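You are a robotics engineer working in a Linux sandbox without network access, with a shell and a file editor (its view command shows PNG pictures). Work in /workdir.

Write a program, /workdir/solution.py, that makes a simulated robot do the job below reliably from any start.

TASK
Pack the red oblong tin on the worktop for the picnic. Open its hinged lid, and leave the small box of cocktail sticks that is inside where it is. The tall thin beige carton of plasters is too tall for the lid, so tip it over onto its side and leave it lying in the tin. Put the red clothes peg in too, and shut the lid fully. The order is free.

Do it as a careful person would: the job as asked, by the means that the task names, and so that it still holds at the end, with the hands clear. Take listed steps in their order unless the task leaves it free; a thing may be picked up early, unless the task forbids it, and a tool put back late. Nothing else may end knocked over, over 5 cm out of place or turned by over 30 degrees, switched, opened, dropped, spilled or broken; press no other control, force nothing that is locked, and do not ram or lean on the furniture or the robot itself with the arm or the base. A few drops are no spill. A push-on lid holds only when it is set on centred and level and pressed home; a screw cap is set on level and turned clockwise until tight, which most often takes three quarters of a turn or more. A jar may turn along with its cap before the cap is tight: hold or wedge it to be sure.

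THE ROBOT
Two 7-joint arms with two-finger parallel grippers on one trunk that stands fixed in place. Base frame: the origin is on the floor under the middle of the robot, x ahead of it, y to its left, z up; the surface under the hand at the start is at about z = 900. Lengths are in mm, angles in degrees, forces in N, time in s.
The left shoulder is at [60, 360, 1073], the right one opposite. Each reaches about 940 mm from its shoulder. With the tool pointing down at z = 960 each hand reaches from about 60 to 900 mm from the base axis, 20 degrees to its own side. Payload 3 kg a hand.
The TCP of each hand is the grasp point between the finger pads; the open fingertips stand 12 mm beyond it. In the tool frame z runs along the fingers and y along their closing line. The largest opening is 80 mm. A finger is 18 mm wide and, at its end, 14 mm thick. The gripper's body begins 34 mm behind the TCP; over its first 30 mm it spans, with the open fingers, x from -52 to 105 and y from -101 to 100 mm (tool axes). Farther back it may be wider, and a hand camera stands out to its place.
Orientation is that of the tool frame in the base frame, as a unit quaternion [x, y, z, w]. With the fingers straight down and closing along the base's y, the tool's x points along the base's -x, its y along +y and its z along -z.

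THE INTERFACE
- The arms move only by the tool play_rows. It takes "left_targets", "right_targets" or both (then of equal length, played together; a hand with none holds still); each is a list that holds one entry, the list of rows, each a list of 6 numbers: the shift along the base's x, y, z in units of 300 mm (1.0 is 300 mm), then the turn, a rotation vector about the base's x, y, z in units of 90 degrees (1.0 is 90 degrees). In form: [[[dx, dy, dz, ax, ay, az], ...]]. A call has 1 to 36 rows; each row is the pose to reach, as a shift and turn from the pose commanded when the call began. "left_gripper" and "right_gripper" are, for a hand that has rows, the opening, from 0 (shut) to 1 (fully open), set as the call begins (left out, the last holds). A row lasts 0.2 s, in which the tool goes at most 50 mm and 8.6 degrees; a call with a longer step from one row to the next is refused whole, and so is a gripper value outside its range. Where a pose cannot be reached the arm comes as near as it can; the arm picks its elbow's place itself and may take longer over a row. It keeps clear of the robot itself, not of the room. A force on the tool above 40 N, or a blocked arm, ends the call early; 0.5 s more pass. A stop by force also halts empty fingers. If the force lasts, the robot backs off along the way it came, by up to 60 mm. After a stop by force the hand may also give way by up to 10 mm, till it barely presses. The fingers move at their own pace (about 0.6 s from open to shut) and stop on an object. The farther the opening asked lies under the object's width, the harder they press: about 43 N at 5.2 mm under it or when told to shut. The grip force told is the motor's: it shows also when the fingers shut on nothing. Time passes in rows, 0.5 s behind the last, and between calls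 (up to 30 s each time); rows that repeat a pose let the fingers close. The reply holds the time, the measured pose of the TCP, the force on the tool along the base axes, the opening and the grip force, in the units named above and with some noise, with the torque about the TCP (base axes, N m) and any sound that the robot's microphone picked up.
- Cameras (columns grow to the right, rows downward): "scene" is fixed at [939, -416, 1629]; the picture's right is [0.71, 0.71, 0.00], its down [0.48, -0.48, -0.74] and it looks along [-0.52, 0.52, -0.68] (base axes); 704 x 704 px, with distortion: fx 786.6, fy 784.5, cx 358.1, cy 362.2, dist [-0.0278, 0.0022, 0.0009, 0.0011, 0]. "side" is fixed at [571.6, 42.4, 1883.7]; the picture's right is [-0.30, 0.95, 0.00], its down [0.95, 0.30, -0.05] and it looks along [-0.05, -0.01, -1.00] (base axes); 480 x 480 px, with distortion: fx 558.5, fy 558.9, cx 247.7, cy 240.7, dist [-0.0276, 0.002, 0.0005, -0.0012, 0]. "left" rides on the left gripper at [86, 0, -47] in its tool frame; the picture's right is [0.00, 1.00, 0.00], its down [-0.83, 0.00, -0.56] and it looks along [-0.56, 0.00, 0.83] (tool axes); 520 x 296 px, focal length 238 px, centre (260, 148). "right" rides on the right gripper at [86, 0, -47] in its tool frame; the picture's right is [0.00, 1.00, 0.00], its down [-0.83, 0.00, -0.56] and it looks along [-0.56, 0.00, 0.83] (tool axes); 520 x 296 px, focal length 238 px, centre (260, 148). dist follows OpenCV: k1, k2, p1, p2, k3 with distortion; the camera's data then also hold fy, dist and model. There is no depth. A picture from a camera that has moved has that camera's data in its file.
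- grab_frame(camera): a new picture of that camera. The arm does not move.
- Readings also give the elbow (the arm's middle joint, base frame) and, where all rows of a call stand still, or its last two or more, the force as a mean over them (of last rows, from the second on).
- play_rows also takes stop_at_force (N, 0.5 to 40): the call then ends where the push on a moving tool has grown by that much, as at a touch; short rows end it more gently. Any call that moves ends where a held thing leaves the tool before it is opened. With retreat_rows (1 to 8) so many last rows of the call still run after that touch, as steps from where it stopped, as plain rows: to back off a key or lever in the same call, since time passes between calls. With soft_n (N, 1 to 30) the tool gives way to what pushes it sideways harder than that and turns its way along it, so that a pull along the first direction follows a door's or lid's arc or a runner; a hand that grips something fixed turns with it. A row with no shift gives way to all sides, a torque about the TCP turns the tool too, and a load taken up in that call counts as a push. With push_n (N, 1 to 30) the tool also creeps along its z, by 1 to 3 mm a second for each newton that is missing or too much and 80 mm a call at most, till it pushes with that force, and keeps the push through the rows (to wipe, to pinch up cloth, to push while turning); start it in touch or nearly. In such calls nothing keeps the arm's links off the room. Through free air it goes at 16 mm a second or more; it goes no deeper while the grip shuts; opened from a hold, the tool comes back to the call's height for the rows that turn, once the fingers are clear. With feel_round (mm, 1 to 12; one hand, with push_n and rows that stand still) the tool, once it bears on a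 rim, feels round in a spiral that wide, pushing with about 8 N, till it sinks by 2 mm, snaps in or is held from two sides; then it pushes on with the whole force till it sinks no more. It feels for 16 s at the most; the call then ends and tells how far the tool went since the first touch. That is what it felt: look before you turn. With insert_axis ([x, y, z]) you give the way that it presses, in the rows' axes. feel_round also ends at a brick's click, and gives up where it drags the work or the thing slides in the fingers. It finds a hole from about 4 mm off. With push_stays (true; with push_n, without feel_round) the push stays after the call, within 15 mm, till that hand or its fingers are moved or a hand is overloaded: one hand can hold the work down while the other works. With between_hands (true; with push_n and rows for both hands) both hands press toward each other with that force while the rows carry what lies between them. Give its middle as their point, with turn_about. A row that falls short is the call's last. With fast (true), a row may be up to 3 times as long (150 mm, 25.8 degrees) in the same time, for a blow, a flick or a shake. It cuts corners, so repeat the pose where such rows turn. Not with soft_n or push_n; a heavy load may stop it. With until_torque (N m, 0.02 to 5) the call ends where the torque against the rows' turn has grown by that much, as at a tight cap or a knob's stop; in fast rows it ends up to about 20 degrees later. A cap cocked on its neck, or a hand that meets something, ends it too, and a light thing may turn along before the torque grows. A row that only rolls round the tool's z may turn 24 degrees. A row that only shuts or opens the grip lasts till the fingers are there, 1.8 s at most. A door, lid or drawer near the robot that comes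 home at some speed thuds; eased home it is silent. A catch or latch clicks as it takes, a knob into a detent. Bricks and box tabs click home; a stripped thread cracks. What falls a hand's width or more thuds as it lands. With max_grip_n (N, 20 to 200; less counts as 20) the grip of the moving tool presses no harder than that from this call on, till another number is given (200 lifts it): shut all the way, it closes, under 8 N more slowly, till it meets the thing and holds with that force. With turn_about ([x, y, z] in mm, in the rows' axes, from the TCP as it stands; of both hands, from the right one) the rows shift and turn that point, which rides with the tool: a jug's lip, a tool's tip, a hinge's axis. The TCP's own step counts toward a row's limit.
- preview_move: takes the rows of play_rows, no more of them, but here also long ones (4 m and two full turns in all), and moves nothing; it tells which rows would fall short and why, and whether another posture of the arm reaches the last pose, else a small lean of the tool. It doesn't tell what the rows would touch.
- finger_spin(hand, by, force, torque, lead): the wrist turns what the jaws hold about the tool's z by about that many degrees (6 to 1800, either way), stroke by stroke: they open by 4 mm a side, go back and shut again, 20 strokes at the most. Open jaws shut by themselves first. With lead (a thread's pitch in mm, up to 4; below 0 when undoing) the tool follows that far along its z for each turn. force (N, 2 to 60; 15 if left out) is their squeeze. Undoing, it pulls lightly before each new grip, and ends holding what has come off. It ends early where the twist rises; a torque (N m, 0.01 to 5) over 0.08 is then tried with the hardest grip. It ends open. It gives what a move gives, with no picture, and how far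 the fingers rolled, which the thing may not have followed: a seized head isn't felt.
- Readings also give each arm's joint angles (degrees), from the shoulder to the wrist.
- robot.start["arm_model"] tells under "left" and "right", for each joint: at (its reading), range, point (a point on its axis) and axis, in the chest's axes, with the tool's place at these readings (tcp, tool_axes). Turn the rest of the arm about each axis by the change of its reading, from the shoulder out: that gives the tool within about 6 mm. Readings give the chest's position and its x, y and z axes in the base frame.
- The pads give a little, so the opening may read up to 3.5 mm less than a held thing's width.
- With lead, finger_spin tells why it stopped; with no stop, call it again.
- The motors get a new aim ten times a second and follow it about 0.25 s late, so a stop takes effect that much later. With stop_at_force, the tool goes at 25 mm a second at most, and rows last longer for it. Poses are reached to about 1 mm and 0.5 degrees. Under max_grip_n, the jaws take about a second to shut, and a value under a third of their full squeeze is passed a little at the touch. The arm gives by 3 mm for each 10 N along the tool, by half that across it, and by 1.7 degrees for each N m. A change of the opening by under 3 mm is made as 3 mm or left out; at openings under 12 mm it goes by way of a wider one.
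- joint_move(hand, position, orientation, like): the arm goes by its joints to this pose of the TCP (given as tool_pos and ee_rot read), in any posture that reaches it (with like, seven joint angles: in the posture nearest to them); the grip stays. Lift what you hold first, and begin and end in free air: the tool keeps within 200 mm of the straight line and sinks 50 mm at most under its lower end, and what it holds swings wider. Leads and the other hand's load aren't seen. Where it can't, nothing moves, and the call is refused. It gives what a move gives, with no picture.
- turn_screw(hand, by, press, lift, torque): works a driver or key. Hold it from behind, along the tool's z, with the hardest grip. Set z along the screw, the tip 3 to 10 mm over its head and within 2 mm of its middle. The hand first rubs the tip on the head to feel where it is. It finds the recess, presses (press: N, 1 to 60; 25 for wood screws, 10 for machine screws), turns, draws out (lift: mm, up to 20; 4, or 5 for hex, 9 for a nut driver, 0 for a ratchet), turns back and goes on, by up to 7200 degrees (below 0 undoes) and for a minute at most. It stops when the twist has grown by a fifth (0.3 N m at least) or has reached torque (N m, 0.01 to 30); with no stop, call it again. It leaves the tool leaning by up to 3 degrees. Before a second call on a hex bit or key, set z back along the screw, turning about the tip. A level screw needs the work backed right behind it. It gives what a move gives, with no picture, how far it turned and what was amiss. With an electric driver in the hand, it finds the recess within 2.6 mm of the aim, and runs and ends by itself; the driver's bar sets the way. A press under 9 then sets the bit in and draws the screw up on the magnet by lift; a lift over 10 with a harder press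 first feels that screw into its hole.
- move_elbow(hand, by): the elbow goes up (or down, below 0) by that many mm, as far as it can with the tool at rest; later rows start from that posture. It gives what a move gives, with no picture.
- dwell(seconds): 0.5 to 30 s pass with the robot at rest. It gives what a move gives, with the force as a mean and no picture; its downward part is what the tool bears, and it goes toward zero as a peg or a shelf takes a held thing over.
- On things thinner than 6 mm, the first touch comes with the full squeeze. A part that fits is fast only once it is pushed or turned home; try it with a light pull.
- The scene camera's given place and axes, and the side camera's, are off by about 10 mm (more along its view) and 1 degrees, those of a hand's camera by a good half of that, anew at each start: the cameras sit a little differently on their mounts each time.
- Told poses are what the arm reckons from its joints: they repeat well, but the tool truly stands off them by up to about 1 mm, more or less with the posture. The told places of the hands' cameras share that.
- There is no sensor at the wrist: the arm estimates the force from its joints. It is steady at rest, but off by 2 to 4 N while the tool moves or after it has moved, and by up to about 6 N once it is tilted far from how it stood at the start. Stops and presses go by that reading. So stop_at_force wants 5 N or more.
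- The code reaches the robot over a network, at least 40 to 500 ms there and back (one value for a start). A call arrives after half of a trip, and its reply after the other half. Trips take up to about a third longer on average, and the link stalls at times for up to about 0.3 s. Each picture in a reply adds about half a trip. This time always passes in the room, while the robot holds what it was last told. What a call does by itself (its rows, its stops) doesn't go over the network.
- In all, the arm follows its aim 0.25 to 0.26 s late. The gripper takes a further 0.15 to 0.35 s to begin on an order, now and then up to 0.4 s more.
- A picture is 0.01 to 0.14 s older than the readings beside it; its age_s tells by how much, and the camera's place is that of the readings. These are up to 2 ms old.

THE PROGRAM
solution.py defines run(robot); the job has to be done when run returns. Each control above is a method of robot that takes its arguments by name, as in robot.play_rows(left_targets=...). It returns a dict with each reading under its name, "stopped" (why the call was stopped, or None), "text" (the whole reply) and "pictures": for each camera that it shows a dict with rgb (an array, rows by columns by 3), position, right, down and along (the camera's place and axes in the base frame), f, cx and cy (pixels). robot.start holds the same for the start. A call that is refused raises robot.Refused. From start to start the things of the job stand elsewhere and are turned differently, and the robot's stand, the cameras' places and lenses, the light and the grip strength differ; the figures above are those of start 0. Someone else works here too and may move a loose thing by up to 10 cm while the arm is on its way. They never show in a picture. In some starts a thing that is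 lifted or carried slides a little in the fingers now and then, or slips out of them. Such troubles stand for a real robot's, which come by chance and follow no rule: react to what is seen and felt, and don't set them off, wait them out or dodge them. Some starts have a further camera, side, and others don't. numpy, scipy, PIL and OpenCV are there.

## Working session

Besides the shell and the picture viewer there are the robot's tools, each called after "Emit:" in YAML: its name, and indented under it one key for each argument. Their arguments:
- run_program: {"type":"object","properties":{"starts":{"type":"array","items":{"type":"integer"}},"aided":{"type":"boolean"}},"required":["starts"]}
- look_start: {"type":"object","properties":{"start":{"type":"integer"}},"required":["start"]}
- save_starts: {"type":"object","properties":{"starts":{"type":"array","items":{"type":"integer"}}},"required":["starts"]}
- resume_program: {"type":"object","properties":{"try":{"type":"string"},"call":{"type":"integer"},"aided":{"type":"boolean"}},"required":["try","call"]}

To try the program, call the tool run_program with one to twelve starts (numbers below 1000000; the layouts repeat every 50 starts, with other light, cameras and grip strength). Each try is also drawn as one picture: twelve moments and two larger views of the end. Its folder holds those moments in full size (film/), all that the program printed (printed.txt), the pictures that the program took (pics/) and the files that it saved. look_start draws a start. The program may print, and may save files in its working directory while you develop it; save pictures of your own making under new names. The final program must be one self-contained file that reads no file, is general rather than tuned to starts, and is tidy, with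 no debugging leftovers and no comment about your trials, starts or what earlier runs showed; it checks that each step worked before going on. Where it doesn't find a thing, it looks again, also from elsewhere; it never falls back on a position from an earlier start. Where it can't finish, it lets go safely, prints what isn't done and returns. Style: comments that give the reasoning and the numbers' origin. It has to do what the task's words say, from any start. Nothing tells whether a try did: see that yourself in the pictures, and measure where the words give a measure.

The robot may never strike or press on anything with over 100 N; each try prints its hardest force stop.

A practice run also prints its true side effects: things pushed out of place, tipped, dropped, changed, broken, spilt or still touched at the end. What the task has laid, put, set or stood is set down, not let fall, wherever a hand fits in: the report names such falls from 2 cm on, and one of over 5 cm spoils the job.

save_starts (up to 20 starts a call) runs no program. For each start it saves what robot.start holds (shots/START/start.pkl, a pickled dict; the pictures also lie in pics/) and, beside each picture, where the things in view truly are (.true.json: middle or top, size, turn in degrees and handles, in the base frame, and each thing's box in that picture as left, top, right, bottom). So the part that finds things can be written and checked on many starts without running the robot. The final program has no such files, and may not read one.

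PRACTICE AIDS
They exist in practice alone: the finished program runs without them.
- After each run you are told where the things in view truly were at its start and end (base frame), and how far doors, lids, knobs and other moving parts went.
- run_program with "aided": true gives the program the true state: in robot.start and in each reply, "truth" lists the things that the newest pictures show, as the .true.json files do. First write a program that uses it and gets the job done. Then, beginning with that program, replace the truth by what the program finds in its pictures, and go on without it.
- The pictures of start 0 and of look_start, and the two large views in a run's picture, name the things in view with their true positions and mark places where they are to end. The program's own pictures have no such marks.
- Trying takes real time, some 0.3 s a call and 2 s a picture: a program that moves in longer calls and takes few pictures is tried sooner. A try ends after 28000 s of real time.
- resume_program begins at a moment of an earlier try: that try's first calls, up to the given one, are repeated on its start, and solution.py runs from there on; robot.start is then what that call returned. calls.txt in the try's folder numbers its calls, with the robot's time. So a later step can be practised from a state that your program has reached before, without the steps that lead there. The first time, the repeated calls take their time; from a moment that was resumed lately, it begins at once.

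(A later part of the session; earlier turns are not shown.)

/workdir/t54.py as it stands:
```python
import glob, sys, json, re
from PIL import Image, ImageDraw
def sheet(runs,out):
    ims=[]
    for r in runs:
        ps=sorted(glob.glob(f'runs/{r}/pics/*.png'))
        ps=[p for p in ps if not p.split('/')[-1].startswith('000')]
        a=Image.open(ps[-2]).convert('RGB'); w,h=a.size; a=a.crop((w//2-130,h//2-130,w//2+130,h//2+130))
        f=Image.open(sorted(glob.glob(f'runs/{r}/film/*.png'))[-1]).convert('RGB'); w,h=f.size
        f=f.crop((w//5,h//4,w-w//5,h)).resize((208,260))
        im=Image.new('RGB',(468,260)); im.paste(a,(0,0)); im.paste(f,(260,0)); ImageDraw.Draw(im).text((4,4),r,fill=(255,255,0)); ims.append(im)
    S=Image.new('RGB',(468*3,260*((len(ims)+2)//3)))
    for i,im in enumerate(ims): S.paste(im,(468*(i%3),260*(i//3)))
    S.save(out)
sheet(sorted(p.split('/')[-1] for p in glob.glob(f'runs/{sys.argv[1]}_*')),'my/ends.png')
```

View /workdir/my/a.png

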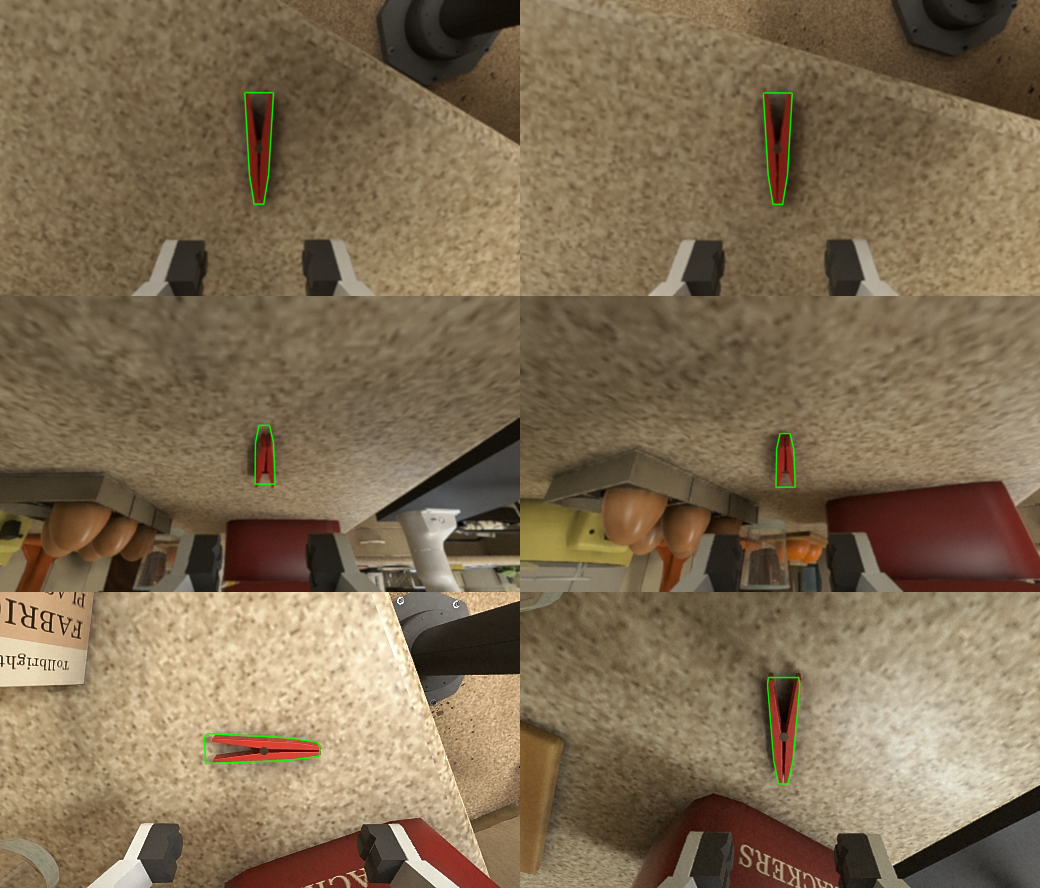

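Emit:
run_program:
  starts: [303,307,310,316,319,322,324,329,331,335,337,339]

```text
start 303: the program ran to its end; ended at 367 s after 136 calls; force stops 0; side effects: none; picture: runs/039_start303/film.png
truly, at the start (base frame, mm): crackers tin lid middle [698.0, -177.0, 985.0], turned to -0.0 degrees (shut 0.0, open 105.0); fabric plasters box middle [741.0, 234.0, 955.0], turned 167.0 degrees; clothes peg middle [786.0, -332.0, 905.0], turned -106.0 degrees; crackers tin middle [698.0, -178.0, 940.0], turned 157.0 degrees
truly, at the end (base frame, mm): crackers tin lid middle [700.0, -171.0, 985.0], turned to -0.0 degrees (shut 0.0, open 105.0); fabric plasters box middle [711.0, -177.0, 939.0], turned 97.0 degrees; clothes peg middle [686.0, -142.0, 909.0], turned -107.0 degrees; crackers tin middle [700.0, -172.0, 940.0], turned 156.0 degrees
truly, parts that move: crackers tin lid turns from 0 (shut) to 105 (open) degrees: -0 at the start, -0 to 104 on the way, -0 at the end; clothes peg jaw turns from 0 (shut) to 17 (open) degrees: -0 at the start, -0 to -0 on the way, -0 at the end; linen top drawer slides from 0 (shut) to 380 (open) mm: 0 at the start, 0 to 0 on the way, 0 at the end; baking drawer slides from 0 (shut) to 380 (open) mm: 0 at the start, 0 to 0 on the way, 0 at the end; milk frother button slides from 0 (shut) to 3 (open) mm: -0 at the start, -0 to -0 on the way, -0 at the end; coffee mill drawer slides from 0 (shut) to 75 (open) mm: -0 at the start, -0 to -0 on the way, -0 at the end; coffee mill crank turns from 0 (shut) to 360 (open) degrees: 0 at the start, 0 to 0 on the way, 0 at the end; linen second drawer slides from 0 (shut) to 380 (open) mm: 0 at the start, 0 to 0 on the way, 0 at the end

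start 307: the program ran to its end; ended at 433 s after 156 calls; force stops 0; side effects: none; picture: runs/039_start307/film.png
truly, at the start (base frame, mm): crackers tin lid middle [656.0, -19.0, 985.0], turned to -0.0 degrees (shut 0.0, open 105.0); fabric plasters box middle [694.0, 260.0, 955.0], turned -172.0 degrees; clothes peg middle [780.0, -189.0, 905.0], turned -70.0 degrees; crackers tin middle [656.0, -20.0, 940.0], turned 167.0 degrees; clothes peg jaw middle [772.0, -192.0, 905.0], turned to -0.0 degrees (shut 0.0, open 17.0); juice glass middle [890.0, -220.0, 945.0], turned 0.0 degrees; egg middle [874.0, -348.0, 931.0], turned 0.0 degrees; egg middle [874.0, -400.0, 931.0], turned 0.0 degrees; milk jug middle [890.0, 202.0, 955.0], turned 130.0 degrees
truly, at the end (base frame, mm): crackers tin lid middle [656.0, -17.0, 985.0], turned to -0.0 degrees (shut 0.0, open 105.0); fabric plasters box middle [692.0, -26.0, 939.0], turned -82.0 degrees; crackers tin top [656.0, -17.0, 904.0], turned 167.0 degrees; clothes peg middle [639.0, -10.0, 909.0], turned 83.0 degrees; crackers tin middle [656.0, -17.0, 940.0], turned 167.0 degrees
truly, parts that move: crackers tin lid turns from 0 (shut) to 105 (open) degrees: -0 at the start, -0 to 105 on the way, -0 at the end; clothes peg jaw turns from 0 (shut) to 17 (open) degrees: -0 at the start, -0 to -0 on the way, -0 at the end; coffee mill drawer slides from 0 (shut) to 75 (open) mm: -0 at the start, -0 to -0 on the way, -0 at the end; egg boiler switch turns from 0 (shut) to 30 (open) degrees: -0 at the start, -0 to -0 on the way, -0 at the end; baking drawer slides from 0 (shut) to 380 (open) mm: 0 at the start, 0 to 0 on the way, 0 at the end

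start 310: the program ran to its end; ended at 354 s after 131 calls; force stops 0; side effects: clothes peg was let fall 3 cm into its place; picture: runs/039_start310/film.png
truly, at the start (base frame, mm): crackers tin lid middle [683.0, -53.0, 985.0], turned to -0.0 degrees (shut 0.0, open 105.0); fabric plasters box middle [573.0, 234.0, 955.0], turned -129.0 degrees; clothes peg middle [543.0, -160.0, 905.0], turned 142.0 degrees; crackers tin middle [682.0, -53.0, 940.0], turned 105.0 degrees; clothes peg jaw middle [549.0, -153.0, 905.0], turned to -0.0 degrees (shut 0.0, open 17.0)
truly, at the end (base frame, mm): crackers tin lid middle [684.0, -53.0, 985.0], turned to -0.0 degrees (shut 0.0, open 105.0); fabric plasters box middle [677.0, -29.0, 939.0], turned 40.0 degrees; crackers tin top [683.0, -54.0, 904.0], turned 104.0 degrees; clothes peg middle [713.0, -81.0, 909.0], turned -162.0 degrees; crackers tin middle [683.0, -54.0, 940.0], turned 104.0 degrees
truly, parts that move: crackers tin lid turns from 0 (shut) to 105 (open) degrees: -0 at the start, -0 to 105 on the way, -0 at the end; clothes peg jaw turns from 0 (shut) to 17 (open) degrees: -0 at the start, -0 to 1.1 on the way, -0 at the end; coffee mill drawer slides from 0 (shut) to 75 (open) mm: -0 at the start, -0 to -0 on the way, -0 at the end; egg boiler switch turns from 0 (shut) to 30 (open) degrees: -0 at the start, -0 to -0 on the way, -0 at the end; linen top drawer slides from 0 (shut) to 380 (open) mm: 0 at the start, 0 to 0 on the way, 0 at the end; baking drawer slides from 0 (shut) to 380 (open) mm: 0 at the start, 0 to 0 on the way, 0 at the end; linen second drawer slides from 0 (shut) to 380 (open) mm: 0 at the start, 0 to 0 on the way, 0 at the end; tub drawer slides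 from 0 (shut) to 380 (open) mm: 0 at the start, 0 to 0 on the way, 0 at the end

start 316: the program ran to its end; ended at 323 s after 131 calls; force stops 0; side effects: none; picture: runs/039_start316/film.png
truly, at the start (base frame, mm): crackers tin lid middle [682.0, -40.0, 985.0], turned to -0.0 degrees (shut 0.0, open 105.0); fabric plasters box middle [704.0, 130.0, 955.0], turned 96.0 degrees; clothes peg middle [697.0, -217.0, 905.0], turned 179.0 degrees; crackers tin middle [682.0, -39.0, 940.0], turned -32.0 degrees
truly, at the end (base frame, mm): crackers tin lid middle [680.0, -41.0, 985.0], turned to -0.0 degrees (shut 0.0, open 105.0); fabric plasters box middle [651.0, -21.0, 939.0], turned 88.0 degrees; clothes peg middle [688.0, -64.0, 909.0], turned 58.0 degrees; crackers tin middle [681.0, -41.0, 940.0], turned -33.0 degrees
truly, parts that move: crackers tin lid turns from 0 (shut) to 105 (open) degrees: -0 at the start, -0 to 104.5 on the way, -0 at the end; clothes peg jaw turns from 0 (shut) to 17 (open) degrees: -0 at the start, -0 to -0 on the way, -0 at the end; coffee mill drawer slides from 0 (shut) to 75 (open) mm: -0 at the start, -0 to -0 on the way, -0 at the end; egg boiler switch turns from 0 (shut) to 30 (open) degrees: -0 at the start, -0 to -0 on the way, -0 at the end; coffee mill crank turns from 0 (shut) to 360 (open) degrees: 0 at the start, 0 to 0 on the way, 0 at the end

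start 319: the program ran to its end; ended at 283 s after 112 calls; force stops 0; side effects: none; picture: runs/039_start319/film.png
truly, at the start (base frame, mm): crackers tin lid middle [670.0, -55.0, 985.0], turned to -0.0 degrees (shut 0.0, open 105.0); fabric plasters box middle [711.0, 216.0, 955.0], turned 134.0 degrees; clothes peg middle [673.0, -339.0, 905.0], turned 50.0 degrees; crackers tin middle [670.0, -54.0, 940.0], turned -11.0 degrees; clothes peg jaw middle [679.0, -345.0, 905.0], turned to -0.0 degrees (shut 0.0, open 17.0)
truly, at the end (base frame, mm): crackers tin lid middle [668.0, -60.0, 985.0], turned to -0.0 degrees (shut 0.0, open 105.0); fabric plasters box middle [634.0, -50.0, 939.0], turned -70.0 degrees; clothes peg middle [682.0, -72.0, 909.0], turned 81.0 degrees; crackers tin middle [668.0, -60.0, 940.0], turned -11.0 degrees
truly, parts that move: crackers tin lid turns from 0 (shut) to 105 (open) degrees: -0 at the start, -0 to 103.7 on the way, -0 at the end; clothes peg jaw turns from 0 (shut) to 17 (open) degrees: -0 at the start, -0 to -0 on the way, -0 at the end; egg boiler switch turns from 0 (shut) to 30 (open) degrees: -0 at the start, -0 to -0 on the way, -0 at the end; linen top drawer slides from 0 (shut) to 380 (open) mm: 0 at the start, 0 to 0 on the way, 0 at the end; coffee mill drawer slides from 0 (shut) to 75 (open) mm: -0 at the start, -0 to -0 on the way, -0 at the end; tub drawer slides from 0 (shut) to 380 (open) mm: 0 at the start, 0 to 0 on the way, 0 at the end; coffee mill crank turns from 0 (shut) to 360 (open) degrees: 0 at the start, 0 to 0 on the way, 0 at the end; linen second drawer slides from 0 (shut) to 380 (open) mm: 0 at the start, 0 to 0 on the way, 0 at the end

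start 322: the program ran to its end; ended at 388 s after 138 calls; force stops 0; side effects: none; picture: runs/039_start322/film.png
truly, at the start (base frame, mm): crackers tin lid middle [653.0, -21.0, 985.0], turned to -0.0 degrees (shut 0.0, open 105.0); fabric plasters box middle [628.0, 132.0, 955.0], turned 111.0 degrees; clothes peg middle [753.0, -444.0, 905.0], turned 115.0 degrees; crackers tin middle [653.0, -20.0, 940.0], turned -32.0 degrees
truly, at the end (base frame, mm): crackers tin lid middle [650.0, -24.0, 985.0], turned to -0.0 degrees (shut 0.0, open 105.0); fabric plasters box middle [620.0, -5.0, 939.0], turned -94.0 degrees; crackers tin top [650.0, -24.0, 904.0], turned -32.0 degrees; clothes peg middle [660.0, -42.0, 909.0], turned 60.0 degrees; crackers tin middle [650.0, -24.0, 940.0], turned -32.0 degrees
truly, parts that move: crackers tin lid turns from 0 (shut) to 105 (open) degrees: -0 at the start, -0 to 105 on the way, -0 at the end; clothes peg jaw turns from 0 (shut) to 17 (open) degrees: -0 at the start, -0 to -0 on the way, -0 at the end; egg boiler switch turns from 0 (shut) to 30 (open) degrees: -0 at the start, -0 to -0 on the way, -0 at the end; linen top drawer slides from 0 (shut) to 380 (open) mm: 0 at the start, 0 to 0 on the way, 0 at the end; coffee mill drawer slides from 0 (shut) to 75 (open) mm: -0 at the start, -0 to -0 on the way, -0 at the end; linen second drawer slides from 0 (shut) to 380 (open) mm: 0 at the start, 0 to 0 on the way, 0 at the end; coffee mill crank turns from 0 (shut) to 360 (open) degrees: 0 at the start, 0 to 0 on the way, 0 at the end; tub drawer slides from 0 (shut) to 380 (open) mm: 0 at the start, 0 to 0 on the way, 0 at the end

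start 324: the program ran to its end; ended at 314 s after 127 calls; force stops 0; side effects: none; picture: runs/039_start324/film.png
truly, at the start (base frame, mm): crackers tin lid middle [704.0, 33.0, 985.0], turned to -0.0 degrees (shut 0.0, open 105.0); fabric plasters box middle [660.0, 451.0, 955.0], turned -43.0 degrees; clothes peg middle [717.0, -415.0, 905.0], turned -84.0 degrees; crackers tin middle [703.0, 33.0, 940.0], turned 112.0 degrees
truly, at the end (base frame, mm): crackers tin lid middle [705.0, 33.0, 985.0], turned to -0.0 degrees (shut 0.0, open 105.0); fabric plasters box middle [705.0, 33.0, 939.0], turned -108.0 degrees; clothes peg middle [724.0, 3.0, 909.0], turned 24.0 degrees; crackers tin middle [704.0, 33.0, 940.0], turned 112.0 degrees
truly, parts that move: crackers tin lid turns from 0 (shut) to 105 (open) degrees: -0 at the start, -0 to 104.7 on the way, -0 at the end; clothes peg jaw turns from 0 (shut) to 17 (open) degrees: -0 at the start, -0 to -0 on the way, -0 at the end; egg boiler switch turns from 0 (shut) to 30 (open) degrees: -0 at the start, -0 to -0 on the way, -0 at the end; coffee mill crank turns from 0 (shut) to 360 (open) degrees: 0 at the start, 0 to 0 on the way, 0 at the end; milk frother button slides from 0 (shut) to 3 (open) mm: -0 at the start, -0 to -0 on the way, -0 at the end; coffee mill drawer slides from 0 (shut) to 75 (open) mm: -0 at the start, -0 to -0 on the way, -0 at the end; citrus press lever turns from -75 (shut) to 0 (open) degrees: -75 at the start, -75 to -75 on the way, -75 at the end; linen top drawer slides from 0 (shut) to 380 (open) mm: 0 at the start, 0 to 0 on the way, 0 at the end

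start 329: the program ran to its end; ended at 571 s after 191 calls; force stops 0; side effects: none; picture: runs/039_start329/film.png
truly, at the start (base frame, mm): crackers tin lid middle [621.0, 44.0, 985.0], turned to -0.0 degrees (shut 0.0, open 105.0); fabric plasters box middle [527.0, 229.0, 955.0], turned -102.0 degrees; clothes peg middle [576.0, -118.0, 905.0], turned -162.0 degrees; crackers tin middle [621.0, 44.0, 940.0], turned -41.0 degrees
truly, at the end (base frame, mm): crackers tin lid middle [619.0, 43.0, 985.0], turned to -0.0 degrees (shut 0.0, open 105.0); fabric plasters box middle [592.0, 68.0, 939.0], turned 84.0 degrees; clothes peg middle [623.0, 24.0, 909.0], turned 51.0 degrees; crackers tin middle [619.0, 43.0, 940.0], turned -41.0 degrees
truly, parts that move: crackers tin lid turns from 0 (shut) to 105 (open) degrees: -0 at the start, -0 to 105 on the way, -0 at the end; clothes peg jaw turns from 0 (shut) to 17 (open) degrees: -0 at the start, -0 to -0 on the way, -0 at the end; coffee mill drawer slides from 0 (shut) to 75 (open) mm: -0 at the start, -0 to -0 on the way, -0 at the end; egg boiler switch turns from 0 (shut) to 30 (open) degrees: -0 at the start, -0 to -0 on the way, -0 at the end; citrus press lever turns from -75 (shut) to 0 (open) degrees: -75 at the start, -75 to -75 on the way, -75 at the end; linen top drawer slides from 0 (shut) to 380 (open) mm: 0 at the start, 0 to 0 on the way, 0 at the end; baking drawer slides from 0 (shut) to 380 (open) mm: 0 at the start, 0 to 0 on the way, 0 at the end; linen second drawer slides from 0 (shut) to 380 (open) mm: 0 at the start, 0 to 0 on the way, 0 at the end
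Looking again: the right hand met something or lost what it held.

start 331: the program ran to its end; ended at 316 s after 134 calls; force stops 0; side effects: none; picture: runs/039_start331/film.png
truly, at the start (base frame, mm): crackers tin lid middle [565.0, -142.0, 985.0], turned to -0.0 degrees (shut 0.0, open 105.0); fabric plasters box middle [649.0, 349.0, 955.0], turned -27.0 degrees; clothes peg middle [603.0, -441.0, 905.0], turned -17.0 degrees; crackers tin middle [565.0, -141.0, 940.0], turned -1.0 degrees
truly, at the end (base frame, mm): crackers tin lid middle [565.0, -146.0, 985.0], turned to -0.0 degrees (shut 0.0, open 105.0); fabric plasters box middle [529.0, -143.0, 939.0], turned 96.0 degrees; clothes peg middle [577.0, -157.0, 909.0], turned 91.0 degrees; crackers tin middle [565.0, -145.0, 940.0], turned -2.0 degrees
truly, parts that move: crackers tin lid turns from 0 (shut) to 105 (open) degrees: -0 at the start, -0 to 105 on the way, -0 at the end; clothes peg jaw turns from 0 (shut) to 17 (open) degrees: -0 at the start, -0 to -0 on the way, -0 at the end; coffee mill crank turns from 0 (shut) to 360 (open) degrees: 0 at the start, 0 to 0 on the way, 0 at the end; egg boiler switch turns from 0 (shut) to 30 (open) degrees: -0 at the start, -0 to -0 on the way, -0 at the end; baking drawer slides from 0 (shut) to 380 (open) mm: 0 at the start, 0 to 0 on the way, 0 at the end; milk frother button slides from 0 (shut) to 3 (open) mm: -0 at the start, -0 to -0 on the way, -0 at the end; coffee mill drawer slides from 0 (shut) to 75 (open) mm: -0 at the start, -0 to -0 on the way, -0 at the end; tub drawer slides from 0 (shut) to 380 (open) mm: 0 at the start, 0 to 0 on the way, 0 at the end

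start 335: the program ran to its end; ended at 265 s after 111 calls; force stops 0; side effects: none; picture: runs/039_start335/film.png
truly, at the start (base frame, mm): crackers tin lid middle [620.0, -90.0, 985.0], turned to -0.0 degrees (shut 0.0, open 105.0); fabric plasters box middle [526.0, 268.0, 955.0], turned -171.0 degrees; clothes peg middle [658.0, -248.0, 905.0], turned 97.0 degrees; crackers tin middle [620.0, -89.0, 940.0], turned -32.0 degrees; clothes peg jaw middle [666.0, -247.0, 905.0], turned to -0.0 degrees (shut 0.0, open 17.0)
truly, at the end (base frame, mm): crackers tin lid middle [618.0, -93.0, 985.0], turned to -0.0 degrees (shut 0.0, open 105.0); fabric plasters box middle [589.0, -72.0, 939.0], turned -110.0 degrees; clothes peg middle [633.0, -108.0, 909.0], turned -119.0 degrees; crackers tin middle [618.0, -92.0, 940.0], turned -33.0 degrees
truly, parts that move: crackers tin lid turns from 0 (shut) to 105 (open) degrees: -0 at the start, -0 to 105 on the way, -0 at the end; clothes peg jaw turns from 0 (shut) to 17 (open) degrees: -0 at the start, -0 to -0 on the way, -0 at the end; linen top drawer slides from 0 (shut) to 380 (open) mm: 0 at the start, 0 to 0 on the way, 0 at the end; baking drawer slides from 0 (shut) to 380 (open) mm: 0 at the start, 0 to 0 on the way, 0 at the end; linen second drawer slides from 0 (shut) to 380 (open) mm: 0 at the start, 0 to 0 on the way, 0 at the end; coffee mill drawer slides from 0 (shut) to 75 (open) mm: -0 at the start, -0 to -0 on the way, -0 at the end; coffee mill crank turns from 0 (shut) to 360 (open) degrees: 0 at the start, 0 to 0 on the way, 0 at the end

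start 337: the program ran to its end; ended at 383 s after 152 calls; force stops 0; side effects: none; picture: runs/039_start337/film.png
truly, at the start (base frame, mm): crackers tin lid middle [594.0, -114.0, 985.0], turned to -0.0 degrees (shut 0.0, open 105.0); fabric plasters box middle [695.0, 148.0, 955.0], turned -108.0 degrees; clothes peg middle [719.0, -309.0, 905.0], turned 109.0 degrees; crackers tin middle [594.0, -114.0, 940.0], turned -138.0 degrees; milk jug middle [840.0, 252.0, 955.0], turned 130.0 degrees; clothes peg jaw middle [727.0, -308.0, 905.0], turned to -0.0 degrees (shut 0.0, open 17.0)
truly, at the end (base frame, mm): crackers tin lid middle [591.0, -110.0, 985.0], turned to -0.0 degrees (shut 0.0, open 105.0); fabric plasters box middle [619.0, -85.0, 939.0], turned 154.0 degrees; crackers tin top [591.0, -110.0, 904.0], turned -138.0 degrees; clothes peg middle [573.0, -112.0, 909.0], turned -46.0 degrees; crackers tin middle [591.0, -110.0, 940.0], turned -138.0 degrees
truly, parts that move: crackers tin lid turns from 0 (shut) to 105 (open) degrees: -0 at the start, -0 to 104.4 on the way, -0 at the end; clothes peg jaw turns from 0 (shut) to 17 (open) degrees: -0 at the start, -0 to -0 on the way, -0 at the end; coffee mill crank turns from 0 (shut) to 360 (open) degrees: 0 at the start, 0 to 0 on the way, 0 at the end; coffee mill drawer slides from 0 (shut) to 75 (open) mm: -0 at the start, -0 to -0 on the way, -0 at the end; egg boiler switch turns from 0 (shut) to 30 (open) degrees: -0 at the start, -0 to -0 on the way, -0 at the end; linen top drawer slides from 0 (shut) to 380 (open) mm: 0 at the start, 0 to 0 on the way, 0 at the end; linen second drawer slides from 0 (shut) to 380 (open) mm: 0 at the start, 0 to 0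 on the way, 0 at the end; egg boiler lid turns from 0 (shut) to 92 (open) degrees: -0 at the start, -0 to -0 on the way, -0 at the end

start 339: the program ran to its end; ended at 357 s after 156 calls; force stops 0; side effects: none; picture: runs/039_start339/film.png
truly, at the start (base frame, mm): crackers tin lid middle [637.0, -118.0, 985.0], turned to -0.0 degrees (shut 0.0, open 105.0); fabric plasters box middle [642.0, 415.0, 955.0], turned -124.0 degrees; clothes peg middle [737.0, -251.0, 905.0], turned -52.0 degrees; crackers tin middle [637.0, -119.0, 940.0], turned 172.0 degrees
truly, at the end (base frame, mm): crackers tin lid middle [638.0, -117.0, 985.0], turned to -0.0 degrees (shut 0.0, open 105.0); fabric plasters box middle [662.0, -120.0, 939.0], turned 113.0 degrees; crackers tin top [638.0, -117.0, 904.0], turned 171.0 degrees; clothes peg middle [617.0, -109.0, 909.0], turned 81.0 degrees; crackers tin middle [638.0, -117.0, 940.0], turned 171.0 degrees
truly, parts that move: crackers tin lid turns from 0 (shut) to 105 (open) degrees: -0 at the start, -0 to 105 on the way, -0 at the end; coffee mill crank turns from 0 (shut) to 360 (open) degrees: 0 at the start, 0 to 0 on the way, 0 at the end; coffee mill drawer slides from 0 (shut) to 75 (open) mm: -0 at the start, -0 to -0 on the way, -0 at the end; clothes peg jaw turns from 0 (shut) to 17 (open) degrees: -0 at the start, -0 to 17 on the way, -0 at the end; egg boiler switch turns from 0 (shut) to 30 (open) degrees: -0 at the start, -0 to -0 on the way, -0 at the end; baking drawer slides from 0 (shut) to 380 (open) mm: 0 at the start, 0 to 0 on the way, 0 at the end; milk frother button slides from 0 (shut) to 3 (open) mm: -0 at the start, -0 to -0 on the way, -0 at the end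; linen top drawer slides from 0 (shut) to 380 (open) mm: 0 at the start, 0 to 0 on the way, 0 at the end
```

```bash
cd /workdir && cmp solution.py my/final.py && echo same && python3 t54.py 039; ls my/ends.png; wc -l solution.py
```

```text
same
my/ends.png
1575 solution.py
```

View /workdir/my/ends.png

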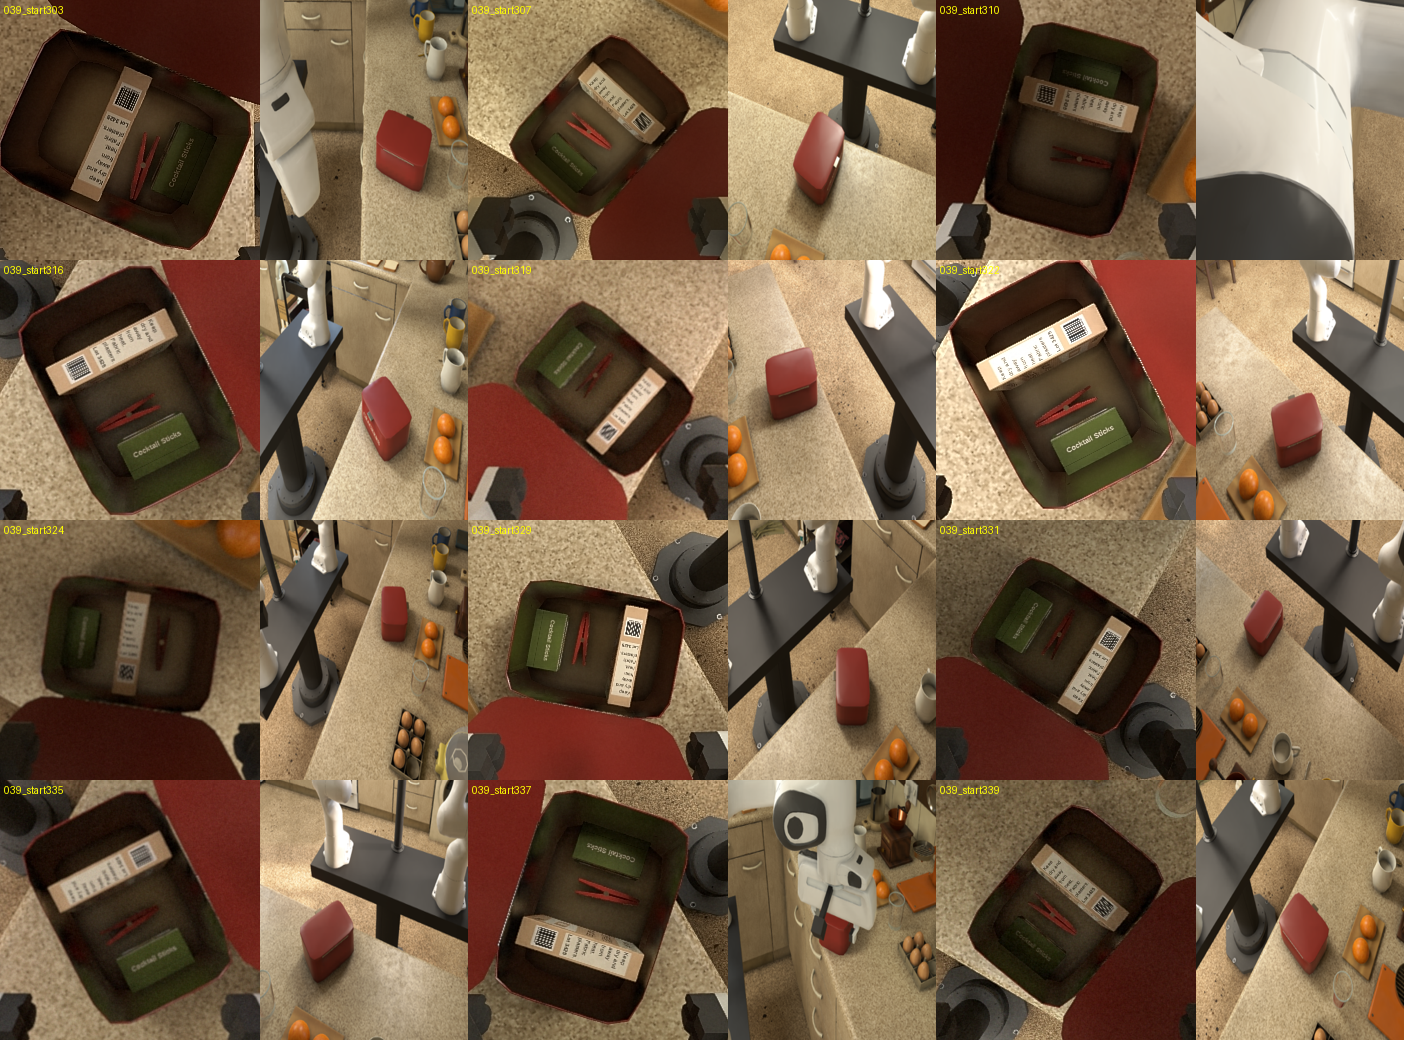

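```bash
cd /workdir && ls; ls -d tries/039* 2>/dev/null | head -20; grep -nE "open\(|truth|pickle|np\.load|imread|imwrite|start [0-9]|trial" solution.py | head
```

```text
build.sh
dev.py
e60.py
e61.py
e62.py
e63.py
e64.py
e65.py
e66.py
ed.py
final.sh
gt.py
lint.py
main.py
mont.py
my
parts
pics
plan_all.sh
runs
shots
sim_all.sh
solution.py
start0
summ.py
t1.py
t10.py
t11.py
t12.py
t13.py
t14.py
t15.py
t16.py
t17.py
t18.py
t19.py
t2.py
t20.py
t21.py
t22.py
t23.py
t24.py
t25.py
t26.py
t27.py
t28.py
t29.py
t3.py
t30.py
t31.py
t32.py
t33.py
t34.py
t35.py
t36.py
t37.py
t38.py
t39.py
t4.py
t40.py
t41.py
t42.py
t43.py
t44.py
t45.py
t5.py
t50.py
t51.py
t52.py
t53.py
t54.py
t55.py
t6.py
t7.py
t8.py
t9.py
tail.py
tail_drag.py
tail_drag2.py
tail_drag3.py
tail_drag4.py
tail_lid.py
tail_odd.py
tail_odd2.py
tile.py
x1.py
x2.py
x3.py
x4.py
x5.py
x6.py
x7.py
x8.py
x_lib.py
xg.py
xl.py
377:        trials = best + step * around
378:        solids = model(*trials.T)
379:        score, seen, outlines = np.zeros(len(trials)), 1e-6, 0.0
405:        best = trials[np.argmax(score)] if score.any() else best
```

```bash
cd /workdir && for s in 310 337; do d=$(ls -d runs/039_start$s*); echo $d; ls $d; tail -n 6 $d/printed.txt; ls $d/pics | grep png | tail -n 3; done
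```

```text
runs/039_start310
calls.txt
film
film.png
pics
printed.txt
solution.py
140_right.png
147_right.png
151_right.png
runs/039_start337
calls.txt
film
film.png
pics
printed.txt
solution.py
163_left.png
171_left.png
175_right.png
```

```bash
cd /workdir && python3 -c "
from PIL import Image
a=Image.open('runs/039_start310/pics/151_right.png').convert('RGB');b=Image.open('runs/039_start337/pics/175_right.png').convert('RGB')
m=Image.new('RGB',(a.width+b.width,max(a.height,b.height)));m.paste(a,(0,0));m.paste(b,(a.width,0));m.save('my/two_ends.png')"; wc -c runs/039_start310/printed.txt runs/039_start337/printed.txt; cmp solution.py runs/039_start337/solution.py && echo same
```

```text
0 runs/039_start310/printed.txt
0 runs/039_start337/printed.txt
0 total
same
```

View /workdir/my/two_ends.png

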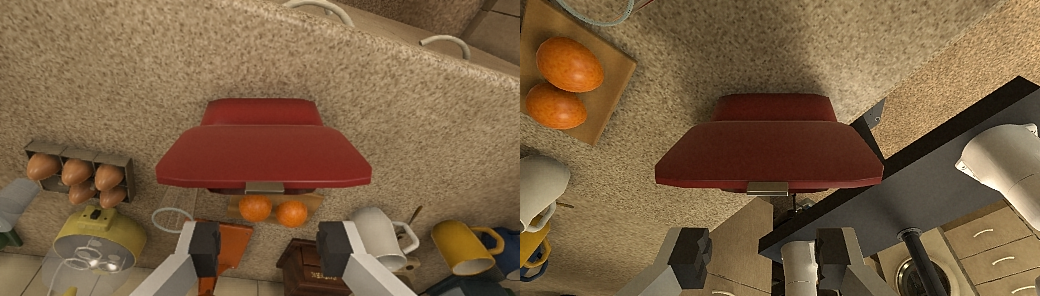

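View /workdir/runs/039_start310/film.png

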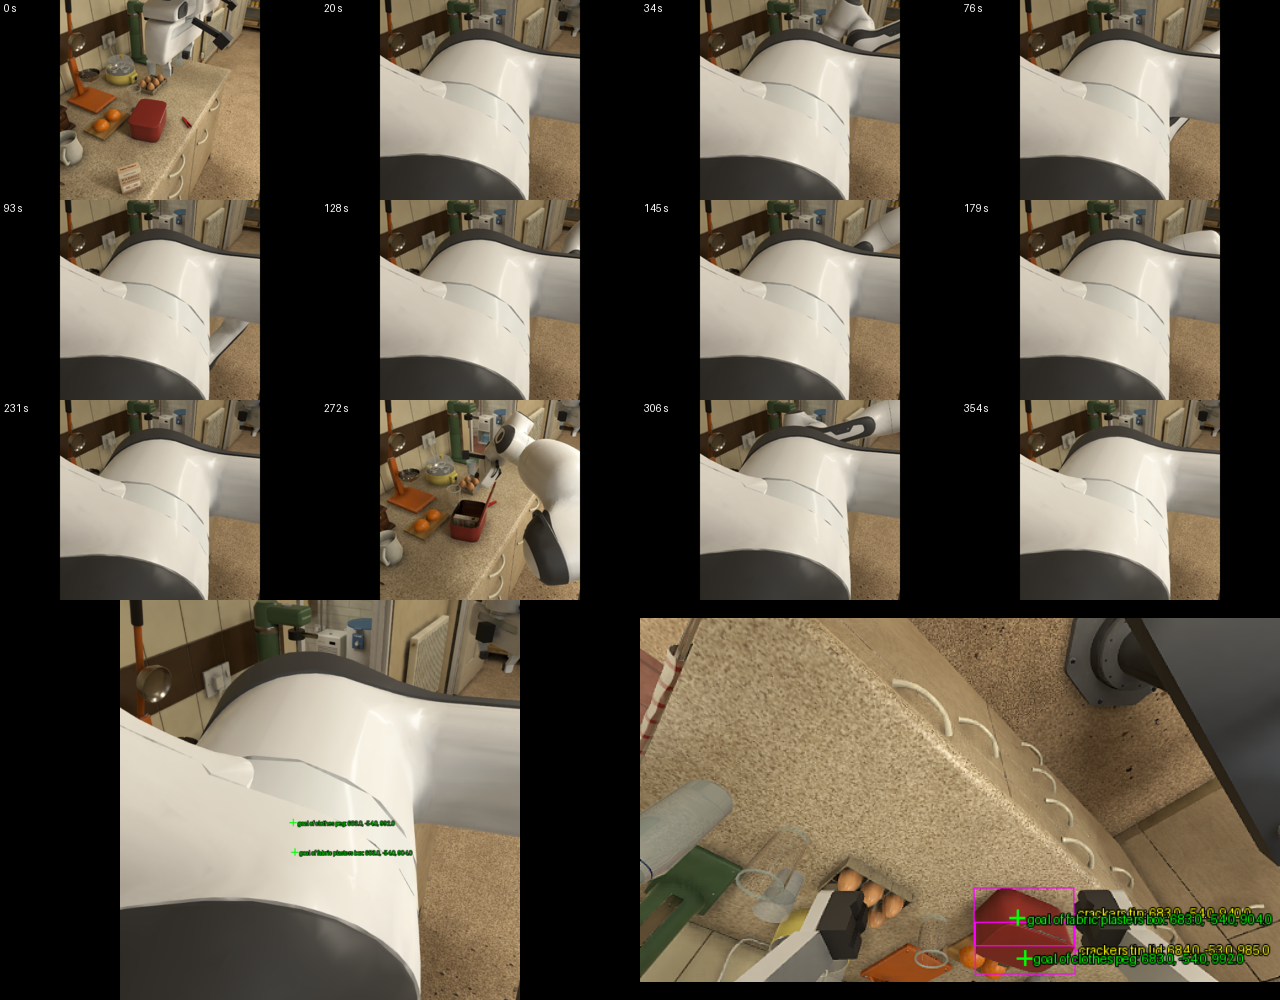

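View /workdir/runs/039_start337/film.png

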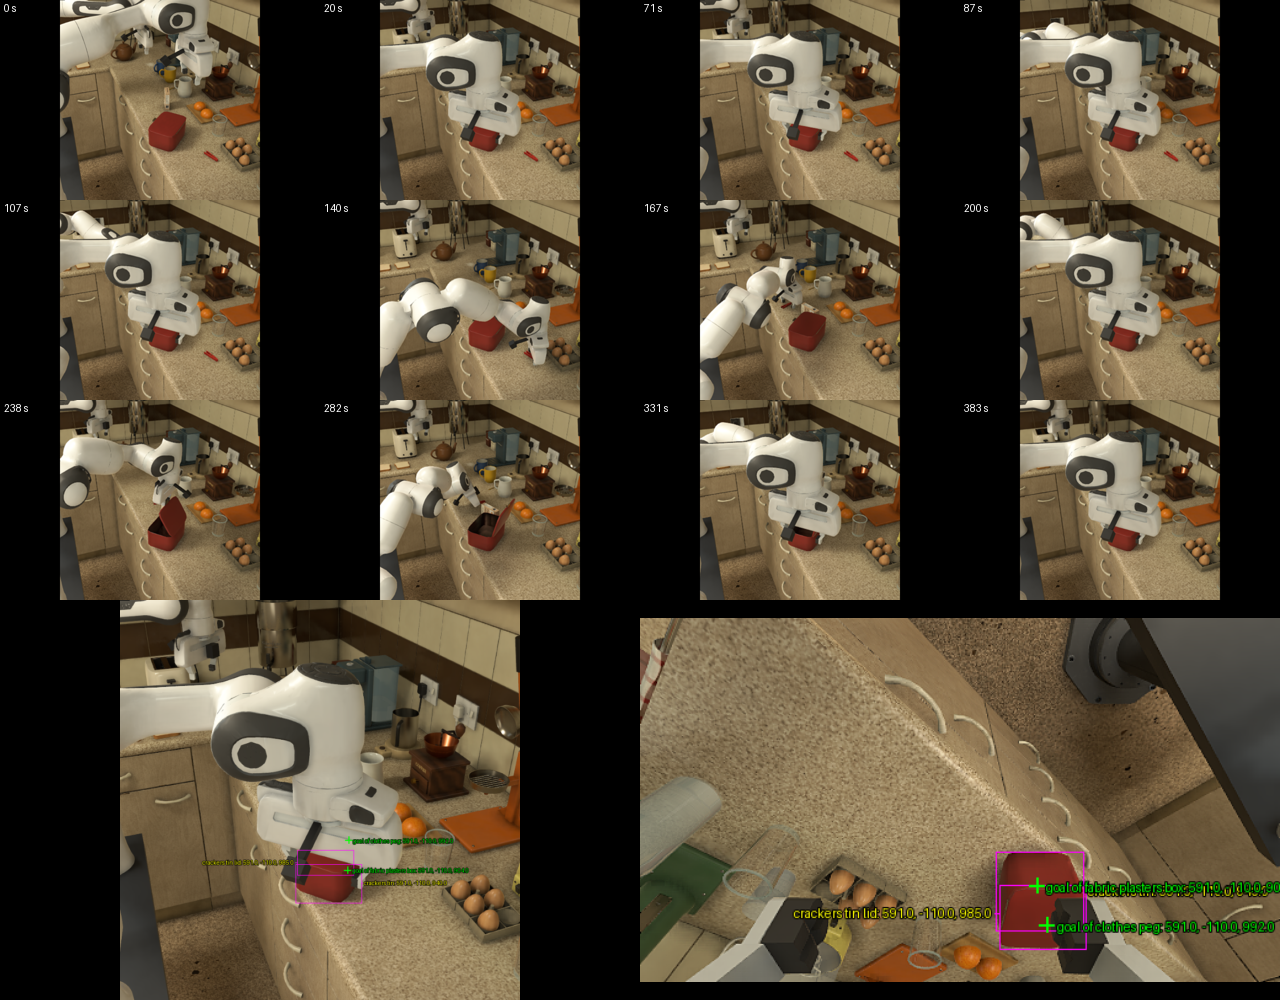

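```bash
cd /workdir && tail -n 22 runs/039_start310/calls.txt | cut -c1-170; echo; tail -n 22 runs/039_start337/calls.txt | cut -c1-170
```

```text
110 305.9 s play_rows
111 308.3 s play_rows
112 310.7 s play_rows
113 310.9 s grab_frame
114 315.1 s play_rows
115 317.5 s play_rows
116 321.1 s play_rows
117 322.1 s play_rows
118 325.4 s play_rows
119 325.6 s grab_frame
120 327.4 s preview_move
121 328.4 s play_rows
122 331.6 s play_rows
123 331.8 s grab_frame
124 333.2 s play_rows
125 335.8 s play_rows
126 342.0 s play_rows
127 346.7 s play_rows
128 348.0 s play_rows
129 349.2 s play_rows
130 350.4 s play_rows
131 354.1 s play_rows

131 330.6 s play_rows
132 332.3 s play_rows
133 332.5 s grab_frame
134 337.4 s play_rows
135 338.3 s play_rows
136 340.8 s play_rows
137 344.4 s play_rows
138 345.5 s play_rows
139 349.8 s play_rows
140 350.0 s grab_frame
141 356.5 s play_rows
142 356.7 s preview_move
143 360.3 s play_rows
144 360.5 s grab_frame
145 362.1 s play_rows
146 365.0 s play_rows
147 371.3 s play_rows
148 375.9 s play_rows
149 377.2 s play_rows
150 378.6 s play_rows
151 379.6 s play_rows
152 383.1 s play_rows
```

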